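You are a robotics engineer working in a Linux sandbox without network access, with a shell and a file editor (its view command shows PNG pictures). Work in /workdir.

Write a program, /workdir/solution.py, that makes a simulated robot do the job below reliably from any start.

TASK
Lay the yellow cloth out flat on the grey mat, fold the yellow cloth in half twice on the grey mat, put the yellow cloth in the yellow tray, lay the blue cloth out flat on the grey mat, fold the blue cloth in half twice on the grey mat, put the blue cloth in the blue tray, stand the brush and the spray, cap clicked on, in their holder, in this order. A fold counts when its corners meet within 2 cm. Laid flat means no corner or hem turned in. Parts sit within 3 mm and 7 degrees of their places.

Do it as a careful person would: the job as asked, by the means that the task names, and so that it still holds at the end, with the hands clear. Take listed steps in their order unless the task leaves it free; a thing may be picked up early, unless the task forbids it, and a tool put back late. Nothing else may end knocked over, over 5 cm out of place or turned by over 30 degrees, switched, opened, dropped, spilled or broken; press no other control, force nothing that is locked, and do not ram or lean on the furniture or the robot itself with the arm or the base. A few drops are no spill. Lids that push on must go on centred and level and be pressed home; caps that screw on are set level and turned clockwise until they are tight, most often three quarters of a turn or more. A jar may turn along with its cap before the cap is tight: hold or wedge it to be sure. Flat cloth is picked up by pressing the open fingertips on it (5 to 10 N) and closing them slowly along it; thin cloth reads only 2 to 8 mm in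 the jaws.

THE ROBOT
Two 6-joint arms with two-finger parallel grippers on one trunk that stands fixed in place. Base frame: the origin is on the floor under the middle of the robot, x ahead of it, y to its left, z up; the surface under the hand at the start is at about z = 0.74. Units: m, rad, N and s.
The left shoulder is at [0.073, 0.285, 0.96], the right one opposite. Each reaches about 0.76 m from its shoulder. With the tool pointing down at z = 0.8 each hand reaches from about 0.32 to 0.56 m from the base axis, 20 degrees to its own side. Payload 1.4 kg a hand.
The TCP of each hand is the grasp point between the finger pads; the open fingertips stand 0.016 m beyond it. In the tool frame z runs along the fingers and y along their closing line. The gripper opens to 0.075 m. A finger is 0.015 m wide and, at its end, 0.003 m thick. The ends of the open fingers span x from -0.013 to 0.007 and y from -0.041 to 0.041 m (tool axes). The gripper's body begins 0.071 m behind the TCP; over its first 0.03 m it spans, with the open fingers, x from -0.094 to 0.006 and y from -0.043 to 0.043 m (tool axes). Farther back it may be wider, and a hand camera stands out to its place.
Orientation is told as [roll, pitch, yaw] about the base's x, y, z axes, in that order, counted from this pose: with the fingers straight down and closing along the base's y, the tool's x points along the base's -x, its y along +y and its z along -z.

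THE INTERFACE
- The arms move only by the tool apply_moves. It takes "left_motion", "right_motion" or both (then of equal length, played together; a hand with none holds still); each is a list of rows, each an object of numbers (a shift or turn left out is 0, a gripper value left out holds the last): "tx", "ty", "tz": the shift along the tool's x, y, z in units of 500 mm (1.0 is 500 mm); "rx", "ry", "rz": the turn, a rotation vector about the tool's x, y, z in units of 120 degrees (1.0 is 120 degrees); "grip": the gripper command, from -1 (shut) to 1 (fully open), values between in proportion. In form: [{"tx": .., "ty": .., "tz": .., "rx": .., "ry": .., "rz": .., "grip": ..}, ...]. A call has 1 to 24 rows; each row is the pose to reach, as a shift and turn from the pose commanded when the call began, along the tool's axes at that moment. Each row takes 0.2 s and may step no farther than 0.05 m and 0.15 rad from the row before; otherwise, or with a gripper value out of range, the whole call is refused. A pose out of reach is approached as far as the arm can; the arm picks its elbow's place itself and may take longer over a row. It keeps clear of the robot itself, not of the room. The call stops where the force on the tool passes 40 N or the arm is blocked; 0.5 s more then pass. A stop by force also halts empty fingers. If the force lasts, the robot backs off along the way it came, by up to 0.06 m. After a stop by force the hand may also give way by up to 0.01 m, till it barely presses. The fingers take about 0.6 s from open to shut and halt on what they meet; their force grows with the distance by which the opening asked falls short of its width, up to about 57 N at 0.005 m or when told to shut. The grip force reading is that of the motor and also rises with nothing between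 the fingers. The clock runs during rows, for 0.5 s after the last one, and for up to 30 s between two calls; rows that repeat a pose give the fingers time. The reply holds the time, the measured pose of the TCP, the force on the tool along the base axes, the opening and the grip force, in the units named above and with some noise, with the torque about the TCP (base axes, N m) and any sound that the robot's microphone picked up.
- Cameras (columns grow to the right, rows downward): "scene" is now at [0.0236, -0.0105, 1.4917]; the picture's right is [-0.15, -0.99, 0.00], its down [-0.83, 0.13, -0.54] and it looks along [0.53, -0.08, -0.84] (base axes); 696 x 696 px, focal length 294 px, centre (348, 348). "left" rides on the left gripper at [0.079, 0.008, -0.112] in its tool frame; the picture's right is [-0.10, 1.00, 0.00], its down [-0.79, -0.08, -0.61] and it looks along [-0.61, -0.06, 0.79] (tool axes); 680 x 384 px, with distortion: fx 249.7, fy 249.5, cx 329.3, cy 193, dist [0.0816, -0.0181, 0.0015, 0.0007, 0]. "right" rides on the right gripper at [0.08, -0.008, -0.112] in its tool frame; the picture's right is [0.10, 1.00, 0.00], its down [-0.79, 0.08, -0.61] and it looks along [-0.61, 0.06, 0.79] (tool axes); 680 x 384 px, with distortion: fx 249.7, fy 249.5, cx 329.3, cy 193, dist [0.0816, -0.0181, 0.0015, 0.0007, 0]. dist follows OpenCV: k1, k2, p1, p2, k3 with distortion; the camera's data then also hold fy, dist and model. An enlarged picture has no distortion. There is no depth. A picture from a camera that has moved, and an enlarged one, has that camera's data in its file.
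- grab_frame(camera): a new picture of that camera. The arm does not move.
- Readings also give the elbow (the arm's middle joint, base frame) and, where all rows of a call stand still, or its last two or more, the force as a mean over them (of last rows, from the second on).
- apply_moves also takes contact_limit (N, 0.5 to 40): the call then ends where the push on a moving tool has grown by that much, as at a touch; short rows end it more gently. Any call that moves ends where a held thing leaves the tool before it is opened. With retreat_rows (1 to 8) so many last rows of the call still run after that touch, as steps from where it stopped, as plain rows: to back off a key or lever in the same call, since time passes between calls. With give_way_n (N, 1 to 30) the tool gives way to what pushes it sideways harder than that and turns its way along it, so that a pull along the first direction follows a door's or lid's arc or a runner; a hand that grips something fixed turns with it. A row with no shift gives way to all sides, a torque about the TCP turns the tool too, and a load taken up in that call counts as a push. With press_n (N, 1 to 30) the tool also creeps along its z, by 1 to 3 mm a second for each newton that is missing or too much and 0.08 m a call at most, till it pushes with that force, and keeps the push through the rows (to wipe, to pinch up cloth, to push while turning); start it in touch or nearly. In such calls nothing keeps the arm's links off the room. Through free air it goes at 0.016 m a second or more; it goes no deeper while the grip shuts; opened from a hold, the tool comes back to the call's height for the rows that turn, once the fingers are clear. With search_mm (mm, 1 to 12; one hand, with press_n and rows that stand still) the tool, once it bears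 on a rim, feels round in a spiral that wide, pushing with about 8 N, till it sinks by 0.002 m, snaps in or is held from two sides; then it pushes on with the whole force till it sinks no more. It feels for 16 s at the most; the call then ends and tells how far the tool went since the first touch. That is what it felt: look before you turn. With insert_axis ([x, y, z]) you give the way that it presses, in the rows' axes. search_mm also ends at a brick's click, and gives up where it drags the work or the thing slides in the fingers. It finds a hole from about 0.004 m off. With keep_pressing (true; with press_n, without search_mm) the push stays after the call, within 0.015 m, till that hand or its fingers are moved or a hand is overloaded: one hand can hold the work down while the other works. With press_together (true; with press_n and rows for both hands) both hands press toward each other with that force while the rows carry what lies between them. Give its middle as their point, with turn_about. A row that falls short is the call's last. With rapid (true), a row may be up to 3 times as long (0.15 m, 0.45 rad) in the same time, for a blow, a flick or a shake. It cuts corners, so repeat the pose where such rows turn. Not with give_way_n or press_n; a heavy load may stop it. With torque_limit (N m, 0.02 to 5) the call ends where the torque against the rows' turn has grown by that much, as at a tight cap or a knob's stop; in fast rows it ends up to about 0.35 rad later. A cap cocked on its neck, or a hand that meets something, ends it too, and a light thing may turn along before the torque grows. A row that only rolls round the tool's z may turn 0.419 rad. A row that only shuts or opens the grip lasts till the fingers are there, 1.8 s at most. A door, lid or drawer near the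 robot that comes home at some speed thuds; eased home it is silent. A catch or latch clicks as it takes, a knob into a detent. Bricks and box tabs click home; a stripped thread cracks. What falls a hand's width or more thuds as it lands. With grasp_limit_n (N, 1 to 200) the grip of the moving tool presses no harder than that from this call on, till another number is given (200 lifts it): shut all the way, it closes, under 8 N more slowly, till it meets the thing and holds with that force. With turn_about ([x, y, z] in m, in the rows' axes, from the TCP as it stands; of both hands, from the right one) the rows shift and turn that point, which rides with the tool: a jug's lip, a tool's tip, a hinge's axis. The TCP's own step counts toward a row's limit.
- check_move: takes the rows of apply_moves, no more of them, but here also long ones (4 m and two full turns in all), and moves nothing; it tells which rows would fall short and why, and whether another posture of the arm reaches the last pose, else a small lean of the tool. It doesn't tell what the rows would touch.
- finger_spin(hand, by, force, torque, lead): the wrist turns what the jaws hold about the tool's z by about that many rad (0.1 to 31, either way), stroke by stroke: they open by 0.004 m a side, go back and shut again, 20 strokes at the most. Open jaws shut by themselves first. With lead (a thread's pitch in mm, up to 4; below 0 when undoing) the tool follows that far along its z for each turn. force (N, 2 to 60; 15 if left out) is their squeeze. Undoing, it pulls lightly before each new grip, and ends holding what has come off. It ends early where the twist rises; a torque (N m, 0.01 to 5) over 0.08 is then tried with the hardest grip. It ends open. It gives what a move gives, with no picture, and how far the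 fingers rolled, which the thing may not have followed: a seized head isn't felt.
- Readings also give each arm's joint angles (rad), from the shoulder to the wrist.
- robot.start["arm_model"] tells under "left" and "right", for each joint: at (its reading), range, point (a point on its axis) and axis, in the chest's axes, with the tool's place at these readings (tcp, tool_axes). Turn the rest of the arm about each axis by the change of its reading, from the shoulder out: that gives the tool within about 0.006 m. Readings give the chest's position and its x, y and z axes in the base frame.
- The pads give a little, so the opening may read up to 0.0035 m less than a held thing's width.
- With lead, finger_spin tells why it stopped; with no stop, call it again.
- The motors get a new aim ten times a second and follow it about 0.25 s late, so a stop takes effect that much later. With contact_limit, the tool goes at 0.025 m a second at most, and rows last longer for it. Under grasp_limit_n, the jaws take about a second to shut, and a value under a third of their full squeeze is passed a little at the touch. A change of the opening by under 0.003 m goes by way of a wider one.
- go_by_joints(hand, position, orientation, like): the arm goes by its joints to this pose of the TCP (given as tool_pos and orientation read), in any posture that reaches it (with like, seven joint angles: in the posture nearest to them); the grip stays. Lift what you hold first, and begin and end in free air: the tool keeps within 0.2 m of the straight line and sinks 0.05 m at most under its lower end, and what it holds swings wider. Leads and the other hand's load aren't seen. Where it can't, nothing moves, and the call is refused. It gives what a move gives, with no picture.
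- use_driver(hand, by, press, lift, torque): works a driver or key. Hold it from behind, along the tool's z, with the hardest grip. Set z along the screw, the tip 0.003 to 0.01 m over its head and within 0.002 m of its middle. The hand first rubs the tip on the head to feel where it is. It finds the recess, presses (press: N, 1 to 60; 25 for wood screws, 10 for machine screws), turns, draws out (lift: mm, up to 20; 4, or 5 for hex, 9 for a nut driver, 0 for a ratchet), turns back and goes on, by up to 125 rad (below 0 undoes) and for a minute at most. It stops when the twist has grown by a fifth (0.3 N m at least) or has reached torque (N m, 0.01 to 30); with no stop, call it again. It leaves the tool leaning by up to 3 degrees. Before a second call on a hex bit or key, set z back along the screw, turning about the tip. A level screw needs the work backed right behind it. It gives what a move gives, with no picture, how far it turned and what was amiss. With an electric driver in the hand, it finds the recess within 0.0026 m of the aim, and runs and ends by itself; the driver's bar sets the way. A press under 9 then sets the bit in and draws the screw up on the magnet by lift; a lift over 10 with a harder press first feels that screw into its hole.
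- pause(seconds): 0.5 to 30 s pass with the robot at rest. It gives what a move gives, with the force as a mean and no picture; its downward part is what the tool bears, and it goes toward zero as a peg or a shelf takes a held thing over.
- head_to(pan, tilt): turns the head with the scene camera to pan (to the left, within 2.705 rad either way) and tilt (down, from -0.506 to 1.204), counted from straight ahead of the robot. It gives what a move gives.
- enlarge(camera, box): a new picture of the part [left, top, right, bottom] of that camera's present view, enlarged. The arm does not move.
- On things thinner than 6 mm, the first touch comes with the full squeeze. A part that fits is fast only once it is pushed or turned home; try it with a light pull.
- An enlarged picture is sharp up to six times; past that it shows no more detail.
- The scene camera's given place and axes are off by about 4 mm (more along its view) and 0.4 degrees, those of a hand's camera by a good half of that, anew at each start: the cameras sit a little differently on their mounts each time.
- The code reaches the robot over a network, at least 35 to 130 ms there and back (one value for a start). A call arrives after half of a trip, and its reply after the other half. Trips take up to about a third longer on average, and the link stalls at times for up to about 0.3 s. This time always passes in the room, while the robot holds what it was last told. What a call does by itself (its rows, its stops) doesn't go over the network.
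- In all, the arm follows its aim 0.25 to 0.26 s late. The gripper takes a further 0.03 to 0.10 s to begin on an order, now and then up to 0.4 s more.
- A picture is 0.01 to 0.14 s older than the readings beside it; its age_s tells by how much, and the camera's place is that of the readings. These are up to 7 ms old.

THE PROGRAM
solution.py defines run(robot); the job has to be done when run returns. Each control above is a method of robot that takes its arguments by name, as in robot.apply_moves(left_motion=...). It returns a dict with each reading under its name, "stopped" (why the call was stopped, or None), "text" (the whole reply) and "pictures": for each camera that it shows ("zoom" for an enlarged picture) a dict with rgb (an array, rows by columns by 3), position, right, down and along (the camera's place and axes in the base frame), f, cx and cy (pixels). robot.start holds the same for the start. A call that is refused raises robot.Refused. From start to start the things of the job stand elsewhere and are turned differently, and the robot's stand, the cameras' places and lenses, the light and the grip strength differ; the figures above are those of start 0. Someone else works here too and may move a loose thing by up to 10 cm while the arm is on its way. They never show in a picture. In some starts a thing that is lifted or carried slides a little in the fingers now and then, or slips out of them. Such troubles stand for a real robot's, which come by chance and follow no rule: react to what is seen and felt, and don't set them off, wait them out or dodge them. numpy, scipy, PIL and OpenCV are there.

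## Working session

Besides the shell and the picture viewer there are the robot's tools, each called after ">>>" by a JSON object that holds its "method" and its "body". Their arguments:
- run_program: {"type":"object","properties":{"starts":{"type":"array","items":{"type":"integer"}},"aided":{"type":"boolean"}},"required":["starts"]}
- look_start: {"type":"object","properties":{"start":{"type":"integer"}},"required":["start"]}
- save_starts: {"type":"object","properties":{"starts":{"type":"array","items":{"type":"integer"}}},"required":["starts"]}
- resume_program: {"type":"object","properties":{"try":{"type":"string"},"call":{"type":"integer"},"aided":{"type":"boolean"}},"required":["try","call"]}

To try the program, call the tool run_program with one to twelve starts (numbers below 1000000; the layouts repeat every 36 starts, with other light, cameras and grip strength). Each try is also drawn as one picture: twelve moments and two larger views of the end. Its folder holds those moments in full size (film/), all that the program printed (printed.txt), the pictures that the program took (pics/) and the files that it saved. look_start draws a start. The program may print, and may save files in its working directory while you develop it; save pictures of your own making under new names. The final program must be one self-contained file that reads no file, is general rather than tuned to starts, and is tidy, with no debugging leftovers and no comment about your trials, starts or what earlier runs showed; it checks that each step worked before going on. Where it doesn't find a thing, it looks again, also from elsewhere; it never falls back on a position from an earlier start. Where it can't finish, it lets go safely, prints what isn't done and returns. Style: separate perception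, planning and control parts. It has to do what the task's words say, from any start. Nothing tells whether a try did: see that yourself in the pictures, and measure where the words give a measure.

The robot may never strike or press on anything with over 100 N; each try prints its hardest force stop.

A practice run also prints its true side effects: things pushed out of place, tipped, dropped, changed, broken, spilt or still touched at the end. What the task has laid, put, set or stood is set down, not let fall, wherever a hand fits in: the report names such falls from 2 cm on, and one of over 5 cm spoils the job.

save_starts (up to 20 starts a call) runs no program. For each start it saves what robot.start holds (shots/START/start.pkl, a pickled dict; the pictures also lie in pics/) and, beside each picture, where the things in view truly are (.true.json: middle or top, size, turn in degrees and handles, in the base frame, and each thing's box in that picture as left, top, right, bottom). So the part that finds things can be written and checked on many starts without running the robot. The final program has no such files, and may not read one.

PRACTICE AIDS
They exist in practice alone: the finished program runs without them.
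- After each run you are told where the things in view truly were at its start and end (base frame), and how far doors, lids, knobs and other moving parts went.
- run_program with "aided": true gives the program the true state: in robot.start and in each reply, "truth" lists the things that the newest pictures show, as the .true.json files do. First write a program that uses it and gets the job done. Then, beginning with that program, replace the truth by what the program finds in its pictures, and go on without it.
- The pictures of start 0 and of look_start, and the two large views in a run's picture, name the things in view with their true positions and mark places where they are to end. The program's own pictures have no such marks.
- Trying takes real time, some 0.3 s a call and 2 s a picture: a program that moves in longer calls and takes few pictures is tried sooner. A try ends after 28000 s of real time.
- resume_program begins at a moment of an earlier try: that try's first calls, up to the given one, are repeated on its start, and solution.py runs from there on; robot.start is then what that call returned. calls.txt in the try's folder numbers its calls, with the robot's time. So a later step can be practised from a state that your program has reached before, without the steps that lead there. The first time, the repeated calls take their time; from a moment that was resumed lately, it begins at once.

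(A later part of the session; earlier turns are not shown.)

```bash
cd /workdir; cat src/70_clothhands.py
```

```text
# ----------------------------------------------------------------------------
# Control: pinching, carrying and smoothing cloth
# ----------------------------------------------------------------------------

class ClothHands(Hands):
    """Carries out the plans for a cloth. Each ends with the hands parked, and tells whether the cloth was handled."""

    EMPTY = 0.0005  # the most that jaws read which have shut on nothing
    SMOOTHING, TOP_LAYER, ALL_LAYERS = 4.0, 7.0, 23.0  # how hard the fingertips press
    SHUT, OPEN = np.linspace(1, 0, 10)[1:], np.linspace(0, 1, 9)[1:]
    SWEEP, TOP = 0.014, 0.02
    SQUEEZE = 50.0

    def __init__(self, motion, cameras, room, colour, undisturbed):
        super().__init__(motion, cameras, room)
        self.colour, self.undisturbed = colour, undisturbed

    def reach(self, pinches, share=1.0):
        """Whether the hands have got above these pinches, so far open, with the cloth still lying as it was seen."""
        return self.approach({hand: pinch.pose(0.04, share * pinch.opening) for hand, pinch in pinches.items()},
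                             {hand: share * pinch.opening for hand, pinch in pinches.items()}) and self.undisturbed()

    def land(self, poses, force):
        above = {hand: pose.moved(0.008 * UP) for hand, pose in poses.items()}
        self.motion.move(by_hand([above]), speed=0.15)
        self.motion.settle(above, reach=0.002, turn=0.008, tries=2)
        leads = self.motion.press(poses, force)
        DBG(' landed', force, STATE(self.motion, poses), 'miss', [((self.motion.pose(h).tip - p.tip)[:2] * 1e3).round(1).tolist() for h, p in poses.items()])
        return leads

    def pressed_pose(self, hand, pose, lead):
        return self.motion.arms[hand].reading_for(pose).led(lead)

    def stroke(self, pinches, leads, floor, shares):
        """Take the pressed jaws through these shares of their opening. The hand trembles, so that the rows keep their pace."""
        step, rows = shares[1] - shares[0], {hand: [] for hand in pinches}
        for (hand, pinch), (k, share) in itertools.product(pinches.items(), enumerate(shares)):
            pose = self.pressed_pose(hand, pinch.pose(floor, pinch.opening * np.clip(share + step / 2, 0, 1)), leads[hand])
            shift = 0.001 * (k % 2) * along(pinch.yaw) - np.sign(step) * min(0.007, 0.0035 * (k + 1)) * pinch.drift
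            rows[hand].append((pose.moved(np.r_[shift, 0.0]), pinch.opening * share))
        self.motion.play(rows, persist=True, grasp_limit_n=FREE_GRIP)

    def squeeze(self, hands):
        """Tighten jaws that have halted on a loose pleat."""
        loose = [hand for hand in hands if self.motion.squeeze(hand) < 0.7 * self.SQUEEZE and self.motion.width(hand) > self.EMPTY]
        if loose:
            self.motion.grip(dict.fromkeys(loose, 0.0), grasp_limit_n=self.SQUEEZE)
            DBG(' squeezed', STATE(self.motion, hands))

    def pinch(self, pinches, force=TOP_LAYER, floor=0.001, is_good=lambda hand: True):
        """Whether each hand has got hold of the cloth. One that has not smooths it out again, and tries harder."""
        if not self.reach(pinches):
            return False
        missed, leads = pinches, {}
        for more in (0.0, 4.0, 8.0):
            leads.update(self.land({hand: pinch.pose(floor) for hand, pinch in missed.items()}, force + more))
            SNAP(self, missed, 'landed')
            self.stroke(missed, leads, floor, self.SHUT)
            DBG(' closed', STATE(self.motion, missed))
            self.squeeze(missed)
            SNAP(self, missed, 'closed')
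            missed = {hand: pinch for hand, pinch in missed.items() if self.motion.width(hand) < self.EMPTY or not is_good(hand)}
            if not missed:
                return True
            self.stroke(missed if more < 8.0 else pinches, leads, floor, self.OPEN)
        return False

    def has_all_layers(self, hand, pinch):
        """Whether the cloth has been drawn in from both sides of the hand, with no layer left lying."""
        view = self.cameras.whole(hand)
        flaps = flap_lengths(view, self.colour, self.motion.pose(hand).tip[:2], pinch.yaw)
        DBG(' flaps', hand, (flaps * 1e3).round(), self.motion.pose(hand).tip[:2].round(4).tolist(), round(pinch.yaw, 3))
        SAVE('flaps', view)
        return flaps.sum() < CLOTH_SIDE - 0.012

    def carry(self, way, speed):
        self.motion.move(by_hand(way), speed=speed, persist=True)
        DBG(' carried', STATE(self.motion, way[0]))

    def gap(self):
        return norm(self.motion.pose("left").tip - self.motion.pose("right").tip)

    def let_go(self, poses, opening):
        self.motion.settle(poses, reach=0.004, turn=0.05, tries=1)
        SNAP(self, poses, 'down')
        self.motion.grip(dict.fromkeys(poses, opening))

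    def spread(self, pinches, onward):
        """Set the held hem down, sweeping back so that it points outward, and open the jaws along the table."""
        motion, ahead, back = self.motion, np.r_[onward, 0.0], self.SWEEP + 0.009
        down = {hand: pinch.pose(0.001, 0.0).moved(-back * ahead) for hand, pinch in pinches.items()}
        top = {hand: pose.moved(self.TOP * UP + self.SWEEP * ahead) for hand, pose in down.items()}
        self.carry([{hand: pose.moved(0.006 * UP) for hand, pose in top.items()}], 0.12)
        motion.settle(top, reach=0.003, turn=0.015, tries=2)
        SNAP(self, pinches, 'top')
        low = {hand: pose.moved(0.004 * UP) for hand, pose in down.items()}
        motion.move({hand: [pose.moved(-0.006 * ahead)] for hand, pose in low.items()}, speed=0.05, persist=True,
                    leads={hand: Pose(motion.lead(hand).p * UP, motion.lead(hand).R) for hand in pinches})
        motion.settle(low, reach=0.005, turn=0.012, tries=1)
        leads = {hand: Pose(lead.p + ahead * (0.005 - lead.p @ ahead), lead.R)
                 for hand, lead in motion.press(down, self.SMOOTHING).items()}
        DBG(' pressed', STATE(motion, pinches))
        SNAP(self, pinches, 'pressed')
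        motion.play({hand: [(self.pressed_pose(hand, pinch.pose(0.001, pinch.opening * np.clip((k - 1) / 8, 0, 1)), leads[hand])
                             .moved(-back * ahead * max(0.0, 1 - (k + 1) / 4)), pinch.opening * np.clip((k - 2) / 8, 0, 1))
                            for k in range(11)] for hand, pinch in pinches.items()}, persist=True)
        DBG(' spread', STATE(motion, pinches), [round(1e3 * (p.pose(0.001).tip - motion.pose(h).tip) @ ahead) for h, p in pinches.items()])
        SNAP(self, pinches, 'spread')

    def hang(self, plan):
        held = self.pinch(plan.pinches)
        if held:
            self.carry(plan.way, 0.18)
            gap = min(plan.gap + 0.004, self.gap() - 0.002)
            DBG(' gap', round(gap, 3), round(plan.gap, 3))
            AIR(self)
            way, pinches = plan_laying(self.room, plan, gap) or plan_laying(self.room, plan, plan.gap)
            self.carry(way, 0.16)
            if pinches:
                self.spread(pinches, plan.onward)
            else:
                self.let_go(way[-1], 0.025)
        self.park(plan.pinches, 0.05)
        return held

    def span(self, plan):
        held = self.pinch(plan.pinches)
        if held:
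            self.carry(plan.way, 0.18)
            for gap in np.arange(plan.gap + 0.025, 0.34, 0.025):
                way = plain_way_down(self.room, plan, gap)
                if way:
                    self.carry(way[:1], 0.15)
                if not way or self.gap() < gap - 0.012:
                    break
            DBG(' gap', round(self.gap(), 3), round(plan.gap, 3))
            AIR(self)
            way = next(filter(None, (plain_way_down(self.room, plan, gap) for gap in np.linspace(self.gap(), plan.gap, 3))))
            self.carry(way, 0.16)
            self.let_go(way[-1], 0.025)
        self.park(plan.pinches, 0.05)
        return held

    def wipe(self, pinches):
        """Set the shut fingertips on the cloth and open them along it."""
        reached = self.reach(pinches, 0.0)
        if reached:
            leads = self.land({hand: pinch.pose(0.001, 0.0) for hand, pinch in pinches.items()}, self.SMOOTHING)
            SNAP(self, pinches, 'unwiped')
            self.stroke(pinches, leads, 0.001, self.OPEN)
            DBG(' wiped', STATE(self.motion, pinches), [p.place.round(3) for p in pinches.values()])
            SNAP(self, pinches, 'wiped')
        self.park(pinches, 0.05)
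        return reached

    def drag(self, plan, speed=0.15, floor=0.001):
        held = self.pinch(plan.pinches, floor=floor)
        if held:
            self.carry(plan.way, speed)
            self.let_go(plan.way[-1], 0.025)
        self.park(plan.pinches, 0.05)
        return held

    def fold(self, plan, doubled):
        force, floor = (self.ALL_LAYERS, 0.002) if doubled else (self.TOP_LAYER, 0.001)
        held = self.pinch(plan.pinches, force, floor, lambda hand: not doubled or self.has_all_layers(hand, plan.pinches[hand]))
        if held:
            *down, clear, beyond = plan.way
            self.carry(down, 0.11)
            self.let_go(down[-1], 0.018)
            self.carry([clear], 0.06)
            self.motion.settle(clear, reach=0.003, turn=0.05, tries=1)
            self.carry([beyond], 0.06)
            SNAP(self, plan.pinches, 'free')
        self.park(plan.pinches, 0.05)
        return held

    def slide(self, plan):
        motion, reached = self.motion, self.reach(plan.pinches)
        if reached:
            poses = {hand: pinch.pose(0.001) for hand, pinch in plan.pinches.items()}
            self.land(poses, self.SMOOTHING)
            rows, count = {}, 4 + int(max(map(norm, plan.shifts.values())) / 0.008)
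            for hand, pose in poses.items():
                arm, shift, start = motion.arms[hand], np.r_[plan.shifts[hand], 0.0], motion.command[hand]
                end = arm.overcoming(arm.reading_for(pose), arm.reading_for(pose.moved(shift)))
                end = end.led(arm.give(pose, self.SMOOTHING * (0.8 * unit(shift) - 1.5 * UP))) if shift.any() else start
                rows[hand] = [(start.towards(end, min(1.0, (k + 1) / count)), 0.0) for k in range(count + 1)]
            motion.play(rows, persist=True)
            DBG(' slid', STATE(motion, poses), [((motion.pose(h).tip - p.tip)[:2] * 1e3).round().tolist() for h, p in poses.items()], [(d * 1e3).round().tolist() for d in plan.shifts.values()])
            motion.move({hand: [motion.pose(hand).moved(0.012 * UP)] for hand in poses}, speed=0.1, persist=True)
        self.park(plan.pinches, 0.04)
        return reached
```

```bash
cd /workdir; cat src/80_clothjob.py; cat dev/e24.py
```

```text
# ----------------------------------------------------------------------------
# The job: one cloth
# ----------------------------------------------------------------------------

LOOSE, FLAT, HALVED, QUARTERED, STOWED = range(5)


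class ClothJob:
    """Lays one cloth flat, folds it twice and puts it into its tray, looking at it after every action."""

    ACTIONS = 60
    STATES = ("is not laid flat", "is not folded", "is folded only once", "is not in its tray")
    GOOD_HEM, POOR_HEM = 0.4, -0.6
    BLUNT, TIP = 0.009, 0.025  # the most that is missing of a corner that arches, and of one whose tip alone is turned in
    MOST_TURNS = 3

    def __init__(self, motion, cameras, room, colour, side):
        self.cameras, self.room, self.colour, self.side, self.trays = cameras, room, colour, side, room.trays
        self.hands = ClothHands(motion, cameras, room, colour, self.undisturbed)
        self.overview = self.tray = self.cloth = self.quad = None
        self.empty = None  # a picture of the tray from before the cloth was put into it
        self.state = LOOSE
        self.spine = self.crease = None  # the directions in which the first and the second fold lie
        self.held = np.zeros(2)  # the direction of the edge last held, the longer the less it is worth holding again
        self.layings = []  # the ways in which the cloth has been laid down since it was last spread
        self.tried = Counter()  # remedies since it was last laid down
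        self.fresh, self.drawn_corners = True, []
        self.free_hem = None  # the direction of the hem to hang it by, when it has been turned over or folded badly
        self.turns, self.smoothings = 0, 0  # how often it has been turned over, and hung from lying spread since
        self.last = "heap"  #DEV

    def survey(self):
        return self.cameras.scene(self.room.mat.place([[-0.22, -0.2 * self.side], [0.26, 0.45 * self.side]]))

    def find_tray(self):
        self.overview = self.survey()
        if not (self.tray and tray_is_at(self.overview, self.colour, self.tray)):
            self.tray = find_tray(self.overview, self.colour) or self.cameras.glance(lambda view: find_tray(view, self.colour))
            if not self.tray:
                raise Failed(f"the {self.colour} tray was not found")
            self.room.things[self.colour + " tray"] = rim_balls(self.tray)
            self.trays[self.colour], self.empty = self.tray, None
            DBG(' TRAY', self.colour, self.room.mat.offset(self.tray.middle).round(3), np.degrees(self.tray.yaw).round())

    def tray_view(self):
        return self.cameras.scene(self.tray.middle, TRAY_HALF + 0.02)

    def look(self):
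        self.find_tray()
        cloth = find_cloth(self.overview, self.colour, self.tray)
        if cloth is None and self.state != QUARTERED:
            cloth = self.cameras.glance(lambda view: find_cloth(view, self.colour, self.tray))
        if cloth:
            cloth = find_cloth(self.cameras.scene(cloth.outline[::10], 0.02, 0.02), self.colour, self.tray) or cloth
        elif self.empty:
            cloth = find_stowed_cloth(self.empty, self.tray_view(), self.colour)
        self.cloth, self.quad = cloth, cloth and Quad(cloth)
        SEEN(self, self.last)  #DEV

    def undisturbed(self):
        now = self.survey()
        if has_moved(self.overview, now, self.colour): DBG(' DISTURBED'); SAVE('before', self.overview); SAVE('moved', now)  #DEV
        return not has_moved(self.overview, now, self.colour)

    def assess(self):
        """How far the job has got: a step on from before, as far as before, or back at the start."""
        cloth, quad, half = self.cloth, self.quad, CLOTH_SIDE / 2
        if self.state == QUARTERED and (cloth is None or is_stowed(cloth, self.tray)):
            return STOWED
        if cloth is None:
            raise Failed(f"the {self.colour} cloth was not found")
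        if self.state >= HALVED and self.crease is not None and is_folded(quad, self.crease, half, half):
            return QUARTERED
        if self.state >= FLAT and self.spine is not None and is_folded(quad, self.spine, CLOTH_SIDE, half):
            return HALVED
        return FLAT if self.is_flat() and overhang(self.room.mat, cloth.outline) < 0.002 else LOOSE

    def corner_key(self, k):
        return tuple(self.quad.corners[k] > self.quad.middle)

    def bad_corners(self):
        """The corners that may be turned in, the worst first. One that stays a little blunt when wiped only arches."""
        gaps, blunt = self.quad.corner_gaps, self.BLUNT * (1 if self.turns < self.MOST_TURNS else 2)
        return [k for k in np.argsort(-gaps) if not self.cloth.tip(self.quad.corners[k])
                and not (gaps[k] < blunt and self.tried[plan_corner_wipe, self.corner_key(k)])]

    def is_flat(self):
        return has_full_size(self.cloth, self.quad) and not self.bad_corners()

    def remedy(self, key, most, planner, action, *arguments):
        """Plan and do something that leaves the cloth lying, at most so many times. Returns whether it was tried."""
        plan = self.tried[planner, key] < most and self.room.plan(planner, self.cloth, self.quad, *arguments)
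        if plan:
            self.last = planner.__name__[5:]  #DEV
            self.tried[planner, key] += 1
            action(plan)
        return bool(plan)

    def shift(self):
        return self.remedy(None, 4, plan_shift, self.hands.slide)

    def stretch(self):
        """Draw a pleat out, as long as that makes the cloth larger."""
        return self.remedy(round(self.cloth.area / 0.002), 1, plan_stretch, self.hands.slide)

    def mend_corner(self, k):
        """Pull a rumpled corner out, or wipe a tip open that is turned up; pull too where there is no way to wipe."""
        key = self.corner_key(k)
        pull, wipe = (key, 1, plan_corner_pull, self.hands.slide, k), (key, 1, plan_corner_wipe, self.hands.wipe, k)
        if self.quad.corner_gaps[k] > self.TIP and self.remedy(*pull) or self.remedy(*wipe):
            return True
        self.tried[plan_corner_wipe, key] += 1
        return self.tried[plan_corner_wipe, key] == 1 and self.remedy(*pull)

    def mend_corners(self, corners):
        return any(map(self.mend_corner, corners))

    def turn_over(self):
        """Lay the cloth on its other face, where a tip that is turned under can be wiped. Returns whether that is due."""
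        bad = self.bad_corners()
        if not bad or self.tried["missed"] > 1 or self.smoothings < 2 and self.quad.corner_gaps[bad[0]] > self.TIP:
            return False
        plans = (plan_hang(self.room, self.cloth, self.quad.hem((bad[0] + k) % 4, self.cloth), True) for k in (1, 2))
        _, plan = min(filter(None, plans), key=lambda option: option[0], default=(None, None))
        if plan and self.lay(plan, "turn"):
            self.free_hem, self.turns, self.smoothings = -plan.onward, self.turns + 1, 0
        return bool(plan)

    def lay(self, plan, how, held=(0.0, 0.0)):
        """Whether the hands have hung the cloth and laid it down by this plan."""
        done = self.hands.hang(plan)
        if done:
            self.laid(how, held)
        else:
            self.tried["missed"] += 1
        return done

    def laid(self, how, held=(0.0, 0.0)):
        self.last = how  #DEV
        self.fresh, self.free_hem = False, None
        self.layings.append(how)
        self.held = np.asarray(held)
        self.tried.clear()

    def hang(self, least, hems=None):
        """Hang the cloth by its likeliest hem, rather another than the last times. Returns whether one is good enough."""
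        def repeats(hem):
            return max(0.0, norm(self.held) + 2 * self.held @ left_of(unit(hem.ends[0] - hem.ends[1]))) / 3

        best = None
        hems = hems or self.cloth.hems() + [self.quad.hem(k, self.cloth) for k in range(4) if self.cloth.area > SPREAD_AREA]
        for score, hem in sorted(((hem.score - 0.6 * repeats(hem), hem) for hem in hems), key=lambda pair: -pair[0])[:6]:
            if score < least or self.tried["missed"] > 2 or best and -3 * score > best[0]:
                break
            cost, plan = plan_hang(self.room, self.cloth, hem) or (np.inf, None)
            DBG(' hem', hem.ends.round(3).tolist(), round(score, 2), round(cost, 2), plan and (plan.onward[0], plan.ramp))
            if plan and (best is None or cost - 3 * score < best[0]):
                best = cost - 3 * score, plan, hem
        if best:
            _, plan, hem = best
            if not self.lay(plan, "hang", plan.onward * (min(repeats(hem), 1.0) + 1)):
                self.held = 2 * left_of(unit(hem.ends[0] - hem.ends[1]))
        return bool(best)

    def unhook(self):
        """Lift the cloth off a tray that it lies on, so that it does not tow that along. Returns whether it had to."""
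        trays = [tray for tray in self.trays.values() if contact(self.cloth, tray) is not None]
        plan = trays and self.layings[-1:] != ["unhook"] and plan_unhook(self.room, self.cloth, trays[0])
        if plan:
            self.layings.append("unhook")
            self.last = "unhook"  #DEV
            DBG(' unhook', [p.place.round(3) for p in plan.pinches.values()], plan.onward.round(2))
            self.hands.drag(plan, 0.1)
        return bool(plan)

    def span(self):
        """Hang the cloth by two tips that lie far apart. Returns whether there was a way to."""
        pairs = [(norm(a.place - b.place) + 0.04 * (a.square + b.square), (a.place, b.place))
                 for a, b in itertools.combinations(self.cloth.corners, 2) if norm(a.place - b.place) > 0.17]
        plans = (plan_span(self.room, self.cloth, tips) for _, tips in sorted(pairs, key=lambda pair: -pair[0])[:4])
        plan = next(filter(None, plans), None)
        if plan:
            self.laid("span")
            self.hands.span(plan)
        return bool(plan)

    def drag(self, height):
        """Draw the cloth onto the mat by a corner. Returns whether there was a way to."""
        things = [balls[0, :2] for name, balls in self.room.things.items() if name in (BRUSH.name, SPRAY.name, CAP.name)]
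        plan = plan_opening_drag(self.room, self.cloth, things, height, self.drawn_corners[-2:])
        if plan:
            (hand, pinch), = plan.pinches.items()
            DBG(' drag', height, hand, pinch.place.round(3), plan.way[-1][hand].tip.round(3), len(plan.way))
            if self.hands.drag(plan):
                self.laid("drag")
                self.drawn_corners += [pinch.place, plan.way[-1][hand].tip[:2]]
            else:
                self.drawn_corners.append(pinch.place)
        return bool(plan)

    def smooth(self):
        """Do the next thing for a cloth that lies spread. Returns whether there is any."""
        self.layings.clear()
        beyond = overhang(self.room.mat, self.cloth.outline)
        astray = beyond > 0.03 or beyond > 0.002 and abs(skew_of(self.quad, self.room.mat)) > 0.3
        return (astray and (self.rehang(self.GOOD_HEM) or self.shift())
                or self.quad.lengths.min() < 0.243 and self.stretch()
                or self.quad.lengths.min() < 0.232 and self.smoothings < 3 and self.rehang(self.POOR_HEM)
                or self.mend_corners(self.bad_corners())
                or beyond >= 0.002 and self.is_flat() and self.shift()
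                or self.turn_over()
                or self.rehang(self.POOR_HEM))

    def rehang(self, least):
        hung = self.hang(least)
        self.smoothings += hung
        return hung

    def untangle(self):
        """Do the next thing for a cloth that lies in a heap or in several layers. Returns whether there is any."""
        wide = self.cloth.area > SPREAD_AREA
        if not wide and (self.unhook() or (self.fresh or norm(self.cloth.middle - self.room.mat.middle) > 0.17) and self.drag(DRAG_HEIGHT)):
            return True
        hangs = len(list(itertools.takewhile("hang".__eq__, reversed(self.layings))))
        others = [how for how in self.layings if how != "hang"]
        return (self.hang(self.POOR_HEM + 0.5 * hangs - 2.0 * wide - 0.4 * (self.layings[-1:] == ["span"]))
                or others[-1:] != ["span"] and self.span()
                or self.drag(LIFT_HEIGHT) or self.drag(DRAG_HEIGHT) or self.span() or self.hang(-np.inf))

    def unfold(self):
        """Hang a cloth that has been turned over, or folded badly once, by its free hem. Returns whether it has one."""
        if self.free_hem is None:
            return False
        k = self.quad.facing(self.free_hem)
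        return (self.layings[-1:] == ["turn"] and self.mend_corners([j for j in self.bad_corners() if (j - k) % 4 < 2])
                or self.hang(-np.inf, [self.quad.hem(k, self.cloth)]))

    def flatten(self):
        if not (self.unfold() or is_spread(self.cloth, self.quad) and self.smooth() or self.untangle()):
            raise Failed(f"the hands have no way to the {self.colour} cloth")
        self.spine = self.crease = None

    def halve(self):
        plan = self.room.plan(plan_first_fold, self.cloth, self.quad, self.side)
        if not plan:
            return self.flatten()
        DBG(' fold1', np.degrees(heading(plan.onward)).round(), {h: (p.place.round(3).tolist(), round(float(p.lean), 1)) for h, p in plan.pinches.items()})
        if self.hands.fold(plan, doubled=False):
            self.laid("fold", 3 * plan.onward)
            self.last = "fold1"  #DEV
            self.spine, self.free_hem = plan.onward, -plan.onward

    def quarter(self):
        k = self.quad.facing(self.spine)
        spine, hem = self.quad.midpoints[[k, k - 2]]
        plan = self.room.plan(plan_second_fold, spine, hem, self.tray)
        if not plan:
            return self.flatten()
        DBG(' fold2', np.degrees(heading(plan.onward)).round(), 'spine', spine.round(3), {h: (p.place.round(3).tolist(), round(float(p.lean), 1)) for h, p in plan.pinches.items()})
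        if self.hands.fold(plan, doubled=True):
            self.laid("fold", 3 * plan.onward)
            self.last = "fold2"  #DEV
            self.spine, self.crease = left_of(plan.onward) * np.sign(spine[1] - hem[1]), plan.onward

    def stow(self):
        k = int(np.argmax(self.quad.corners @ (self.spine + self.crease)))
        inward = self.quad.inward(k)
        corner = self.cloth.outline[(self.cloth.outline @ inward).argmin()]
        plan = self.room.plan(plan_stow, corner, inward, self.tray)
        if not plan:
            return self.flatten()
        self.last = "stowed"  #DEV
        self.empty = self.tray_view()
        SAVE('empty', self.empty)
        self.hands.drag(plan, 0.1, 0.003)

    def do(self):
        for _ in range(self.ACTIONS):
            self.look()
            self.state = self.assess()
            DBG('STATE', self.state)
            if self.state == STOWED:
                return
            DEV_HOOK(self)  #DEV
            (self.flatten, self.halve, self.quarter, self.stow)[self.state]()
        raise Failed(f"the {self.colour} cloth {self.STATES[self.state]}")
LIMIT = 520
LANES = {5: ('blue items', None, 0.042), 35: ('blue items', None, 0.056), 18: ('items yellow blue', None, 0.042), 21: ('items yellow blue', None, 0.056),
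         32: ('items blue yellow', None, 0.042), 16: ('items yellow blue', None, 0.056), 11: ('items blue yellow', None, 0.056), 28: ('items yellow blue', None, 0.042),
         2: ('items yellow', 'brush', 0.056), 13: ('items yellow', 'spray', 0.042), 27: ('items yellow', 'cap', 0.042), 31: ('items yellow', 'brush', 0.056)}
_LIM = [LIMIT]
def DEV_HOOK(job):
    t = job.hands.motion.reply['time_s']; L = _LIM[0]
    if job.state == LOOSE and t > L - 110 and job.cloth.area > 0.058 and job.last[:4] != 'fold': job.state = FLAT; DBG('FORCED flat')
    if t > L - 40 * (job.state == LOOSE): raise Failed('time')
    PHOTOS['keep'] = {LOOSE: (), FLAT: (), HALVED: ('closed', 'down'), QUARTERED: ()}[job.state]
def KNOCK(job, kind):
    body, = job.find(kind); H = job.hand
    plan = plan_transfer(job.room, body, Seat(body.foot.copy(), 0.0, 0.03)); held = H.take(body, plan)
    if held:
        p = H.pose(); H.move(p.moved(0.015 * UP), Pose(p.p + [-0.02, 0, 0.015], p.R @ rot([0, 0.75, 0])), speed=0.1); H.motion.grip({ITEM_HAND: 0.06}); H.motion.call('pause', seconds=1.0)
    H.park([ITEM_HAND], 0.07); DBG('KNOCKED', kind.name, NOW(H.motion))
def run(robot):
    global DOUBLE_OPENING
    try:
        no = int(_os.getcwd().split('start')[-1].split('_')[0]); order, knock, DOUBLE_OPENING = LANES[no]
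        m, c, room = RESUMED(robot); DBG(LANES[no]); PHOTOS['after'] = True
        jobs = {cc: ClothJob(m, c, room, cc, s) for cc, s in (('yellow', 1), ('blue', -1))}
        for j in jobs.values(): j.find_tray()
        items = ItemJob(m, c, room); items.ATTEMPTS = 3
        for what in order.split():
            _LIM[0] = LIMIT - 150 * (what != 'items' and order.endswith('items'))
            try:
                if what == 'items':
                    if knock: KNOCK(items, {k.name: k for k in (BRUSH, SPRAY, CAP)}[knock])
                    for step in (lambda: items.stand_in_holder(BRUSH), items.put_cap_on, lambda: items.stand_in_holder(SPRAY)):
                        try: step(); DBG('STEP OK', NOW(m))
                        except Failed as e: DBG('FAILED', e)
                elif m.reply['time_s'] < LIMIT - 130:
                    items.look(); jobs[what].do(); DBG('DONE', what, NOW(m))
            except Failed as e: DBG('FAILED', e)
            except Exception:
                import traceback; DBG(traceback.format_exc()); Hands(m, c, room).stand_down()
    except Exception:
        import traceback; DBG(traceback.format_exc())
```

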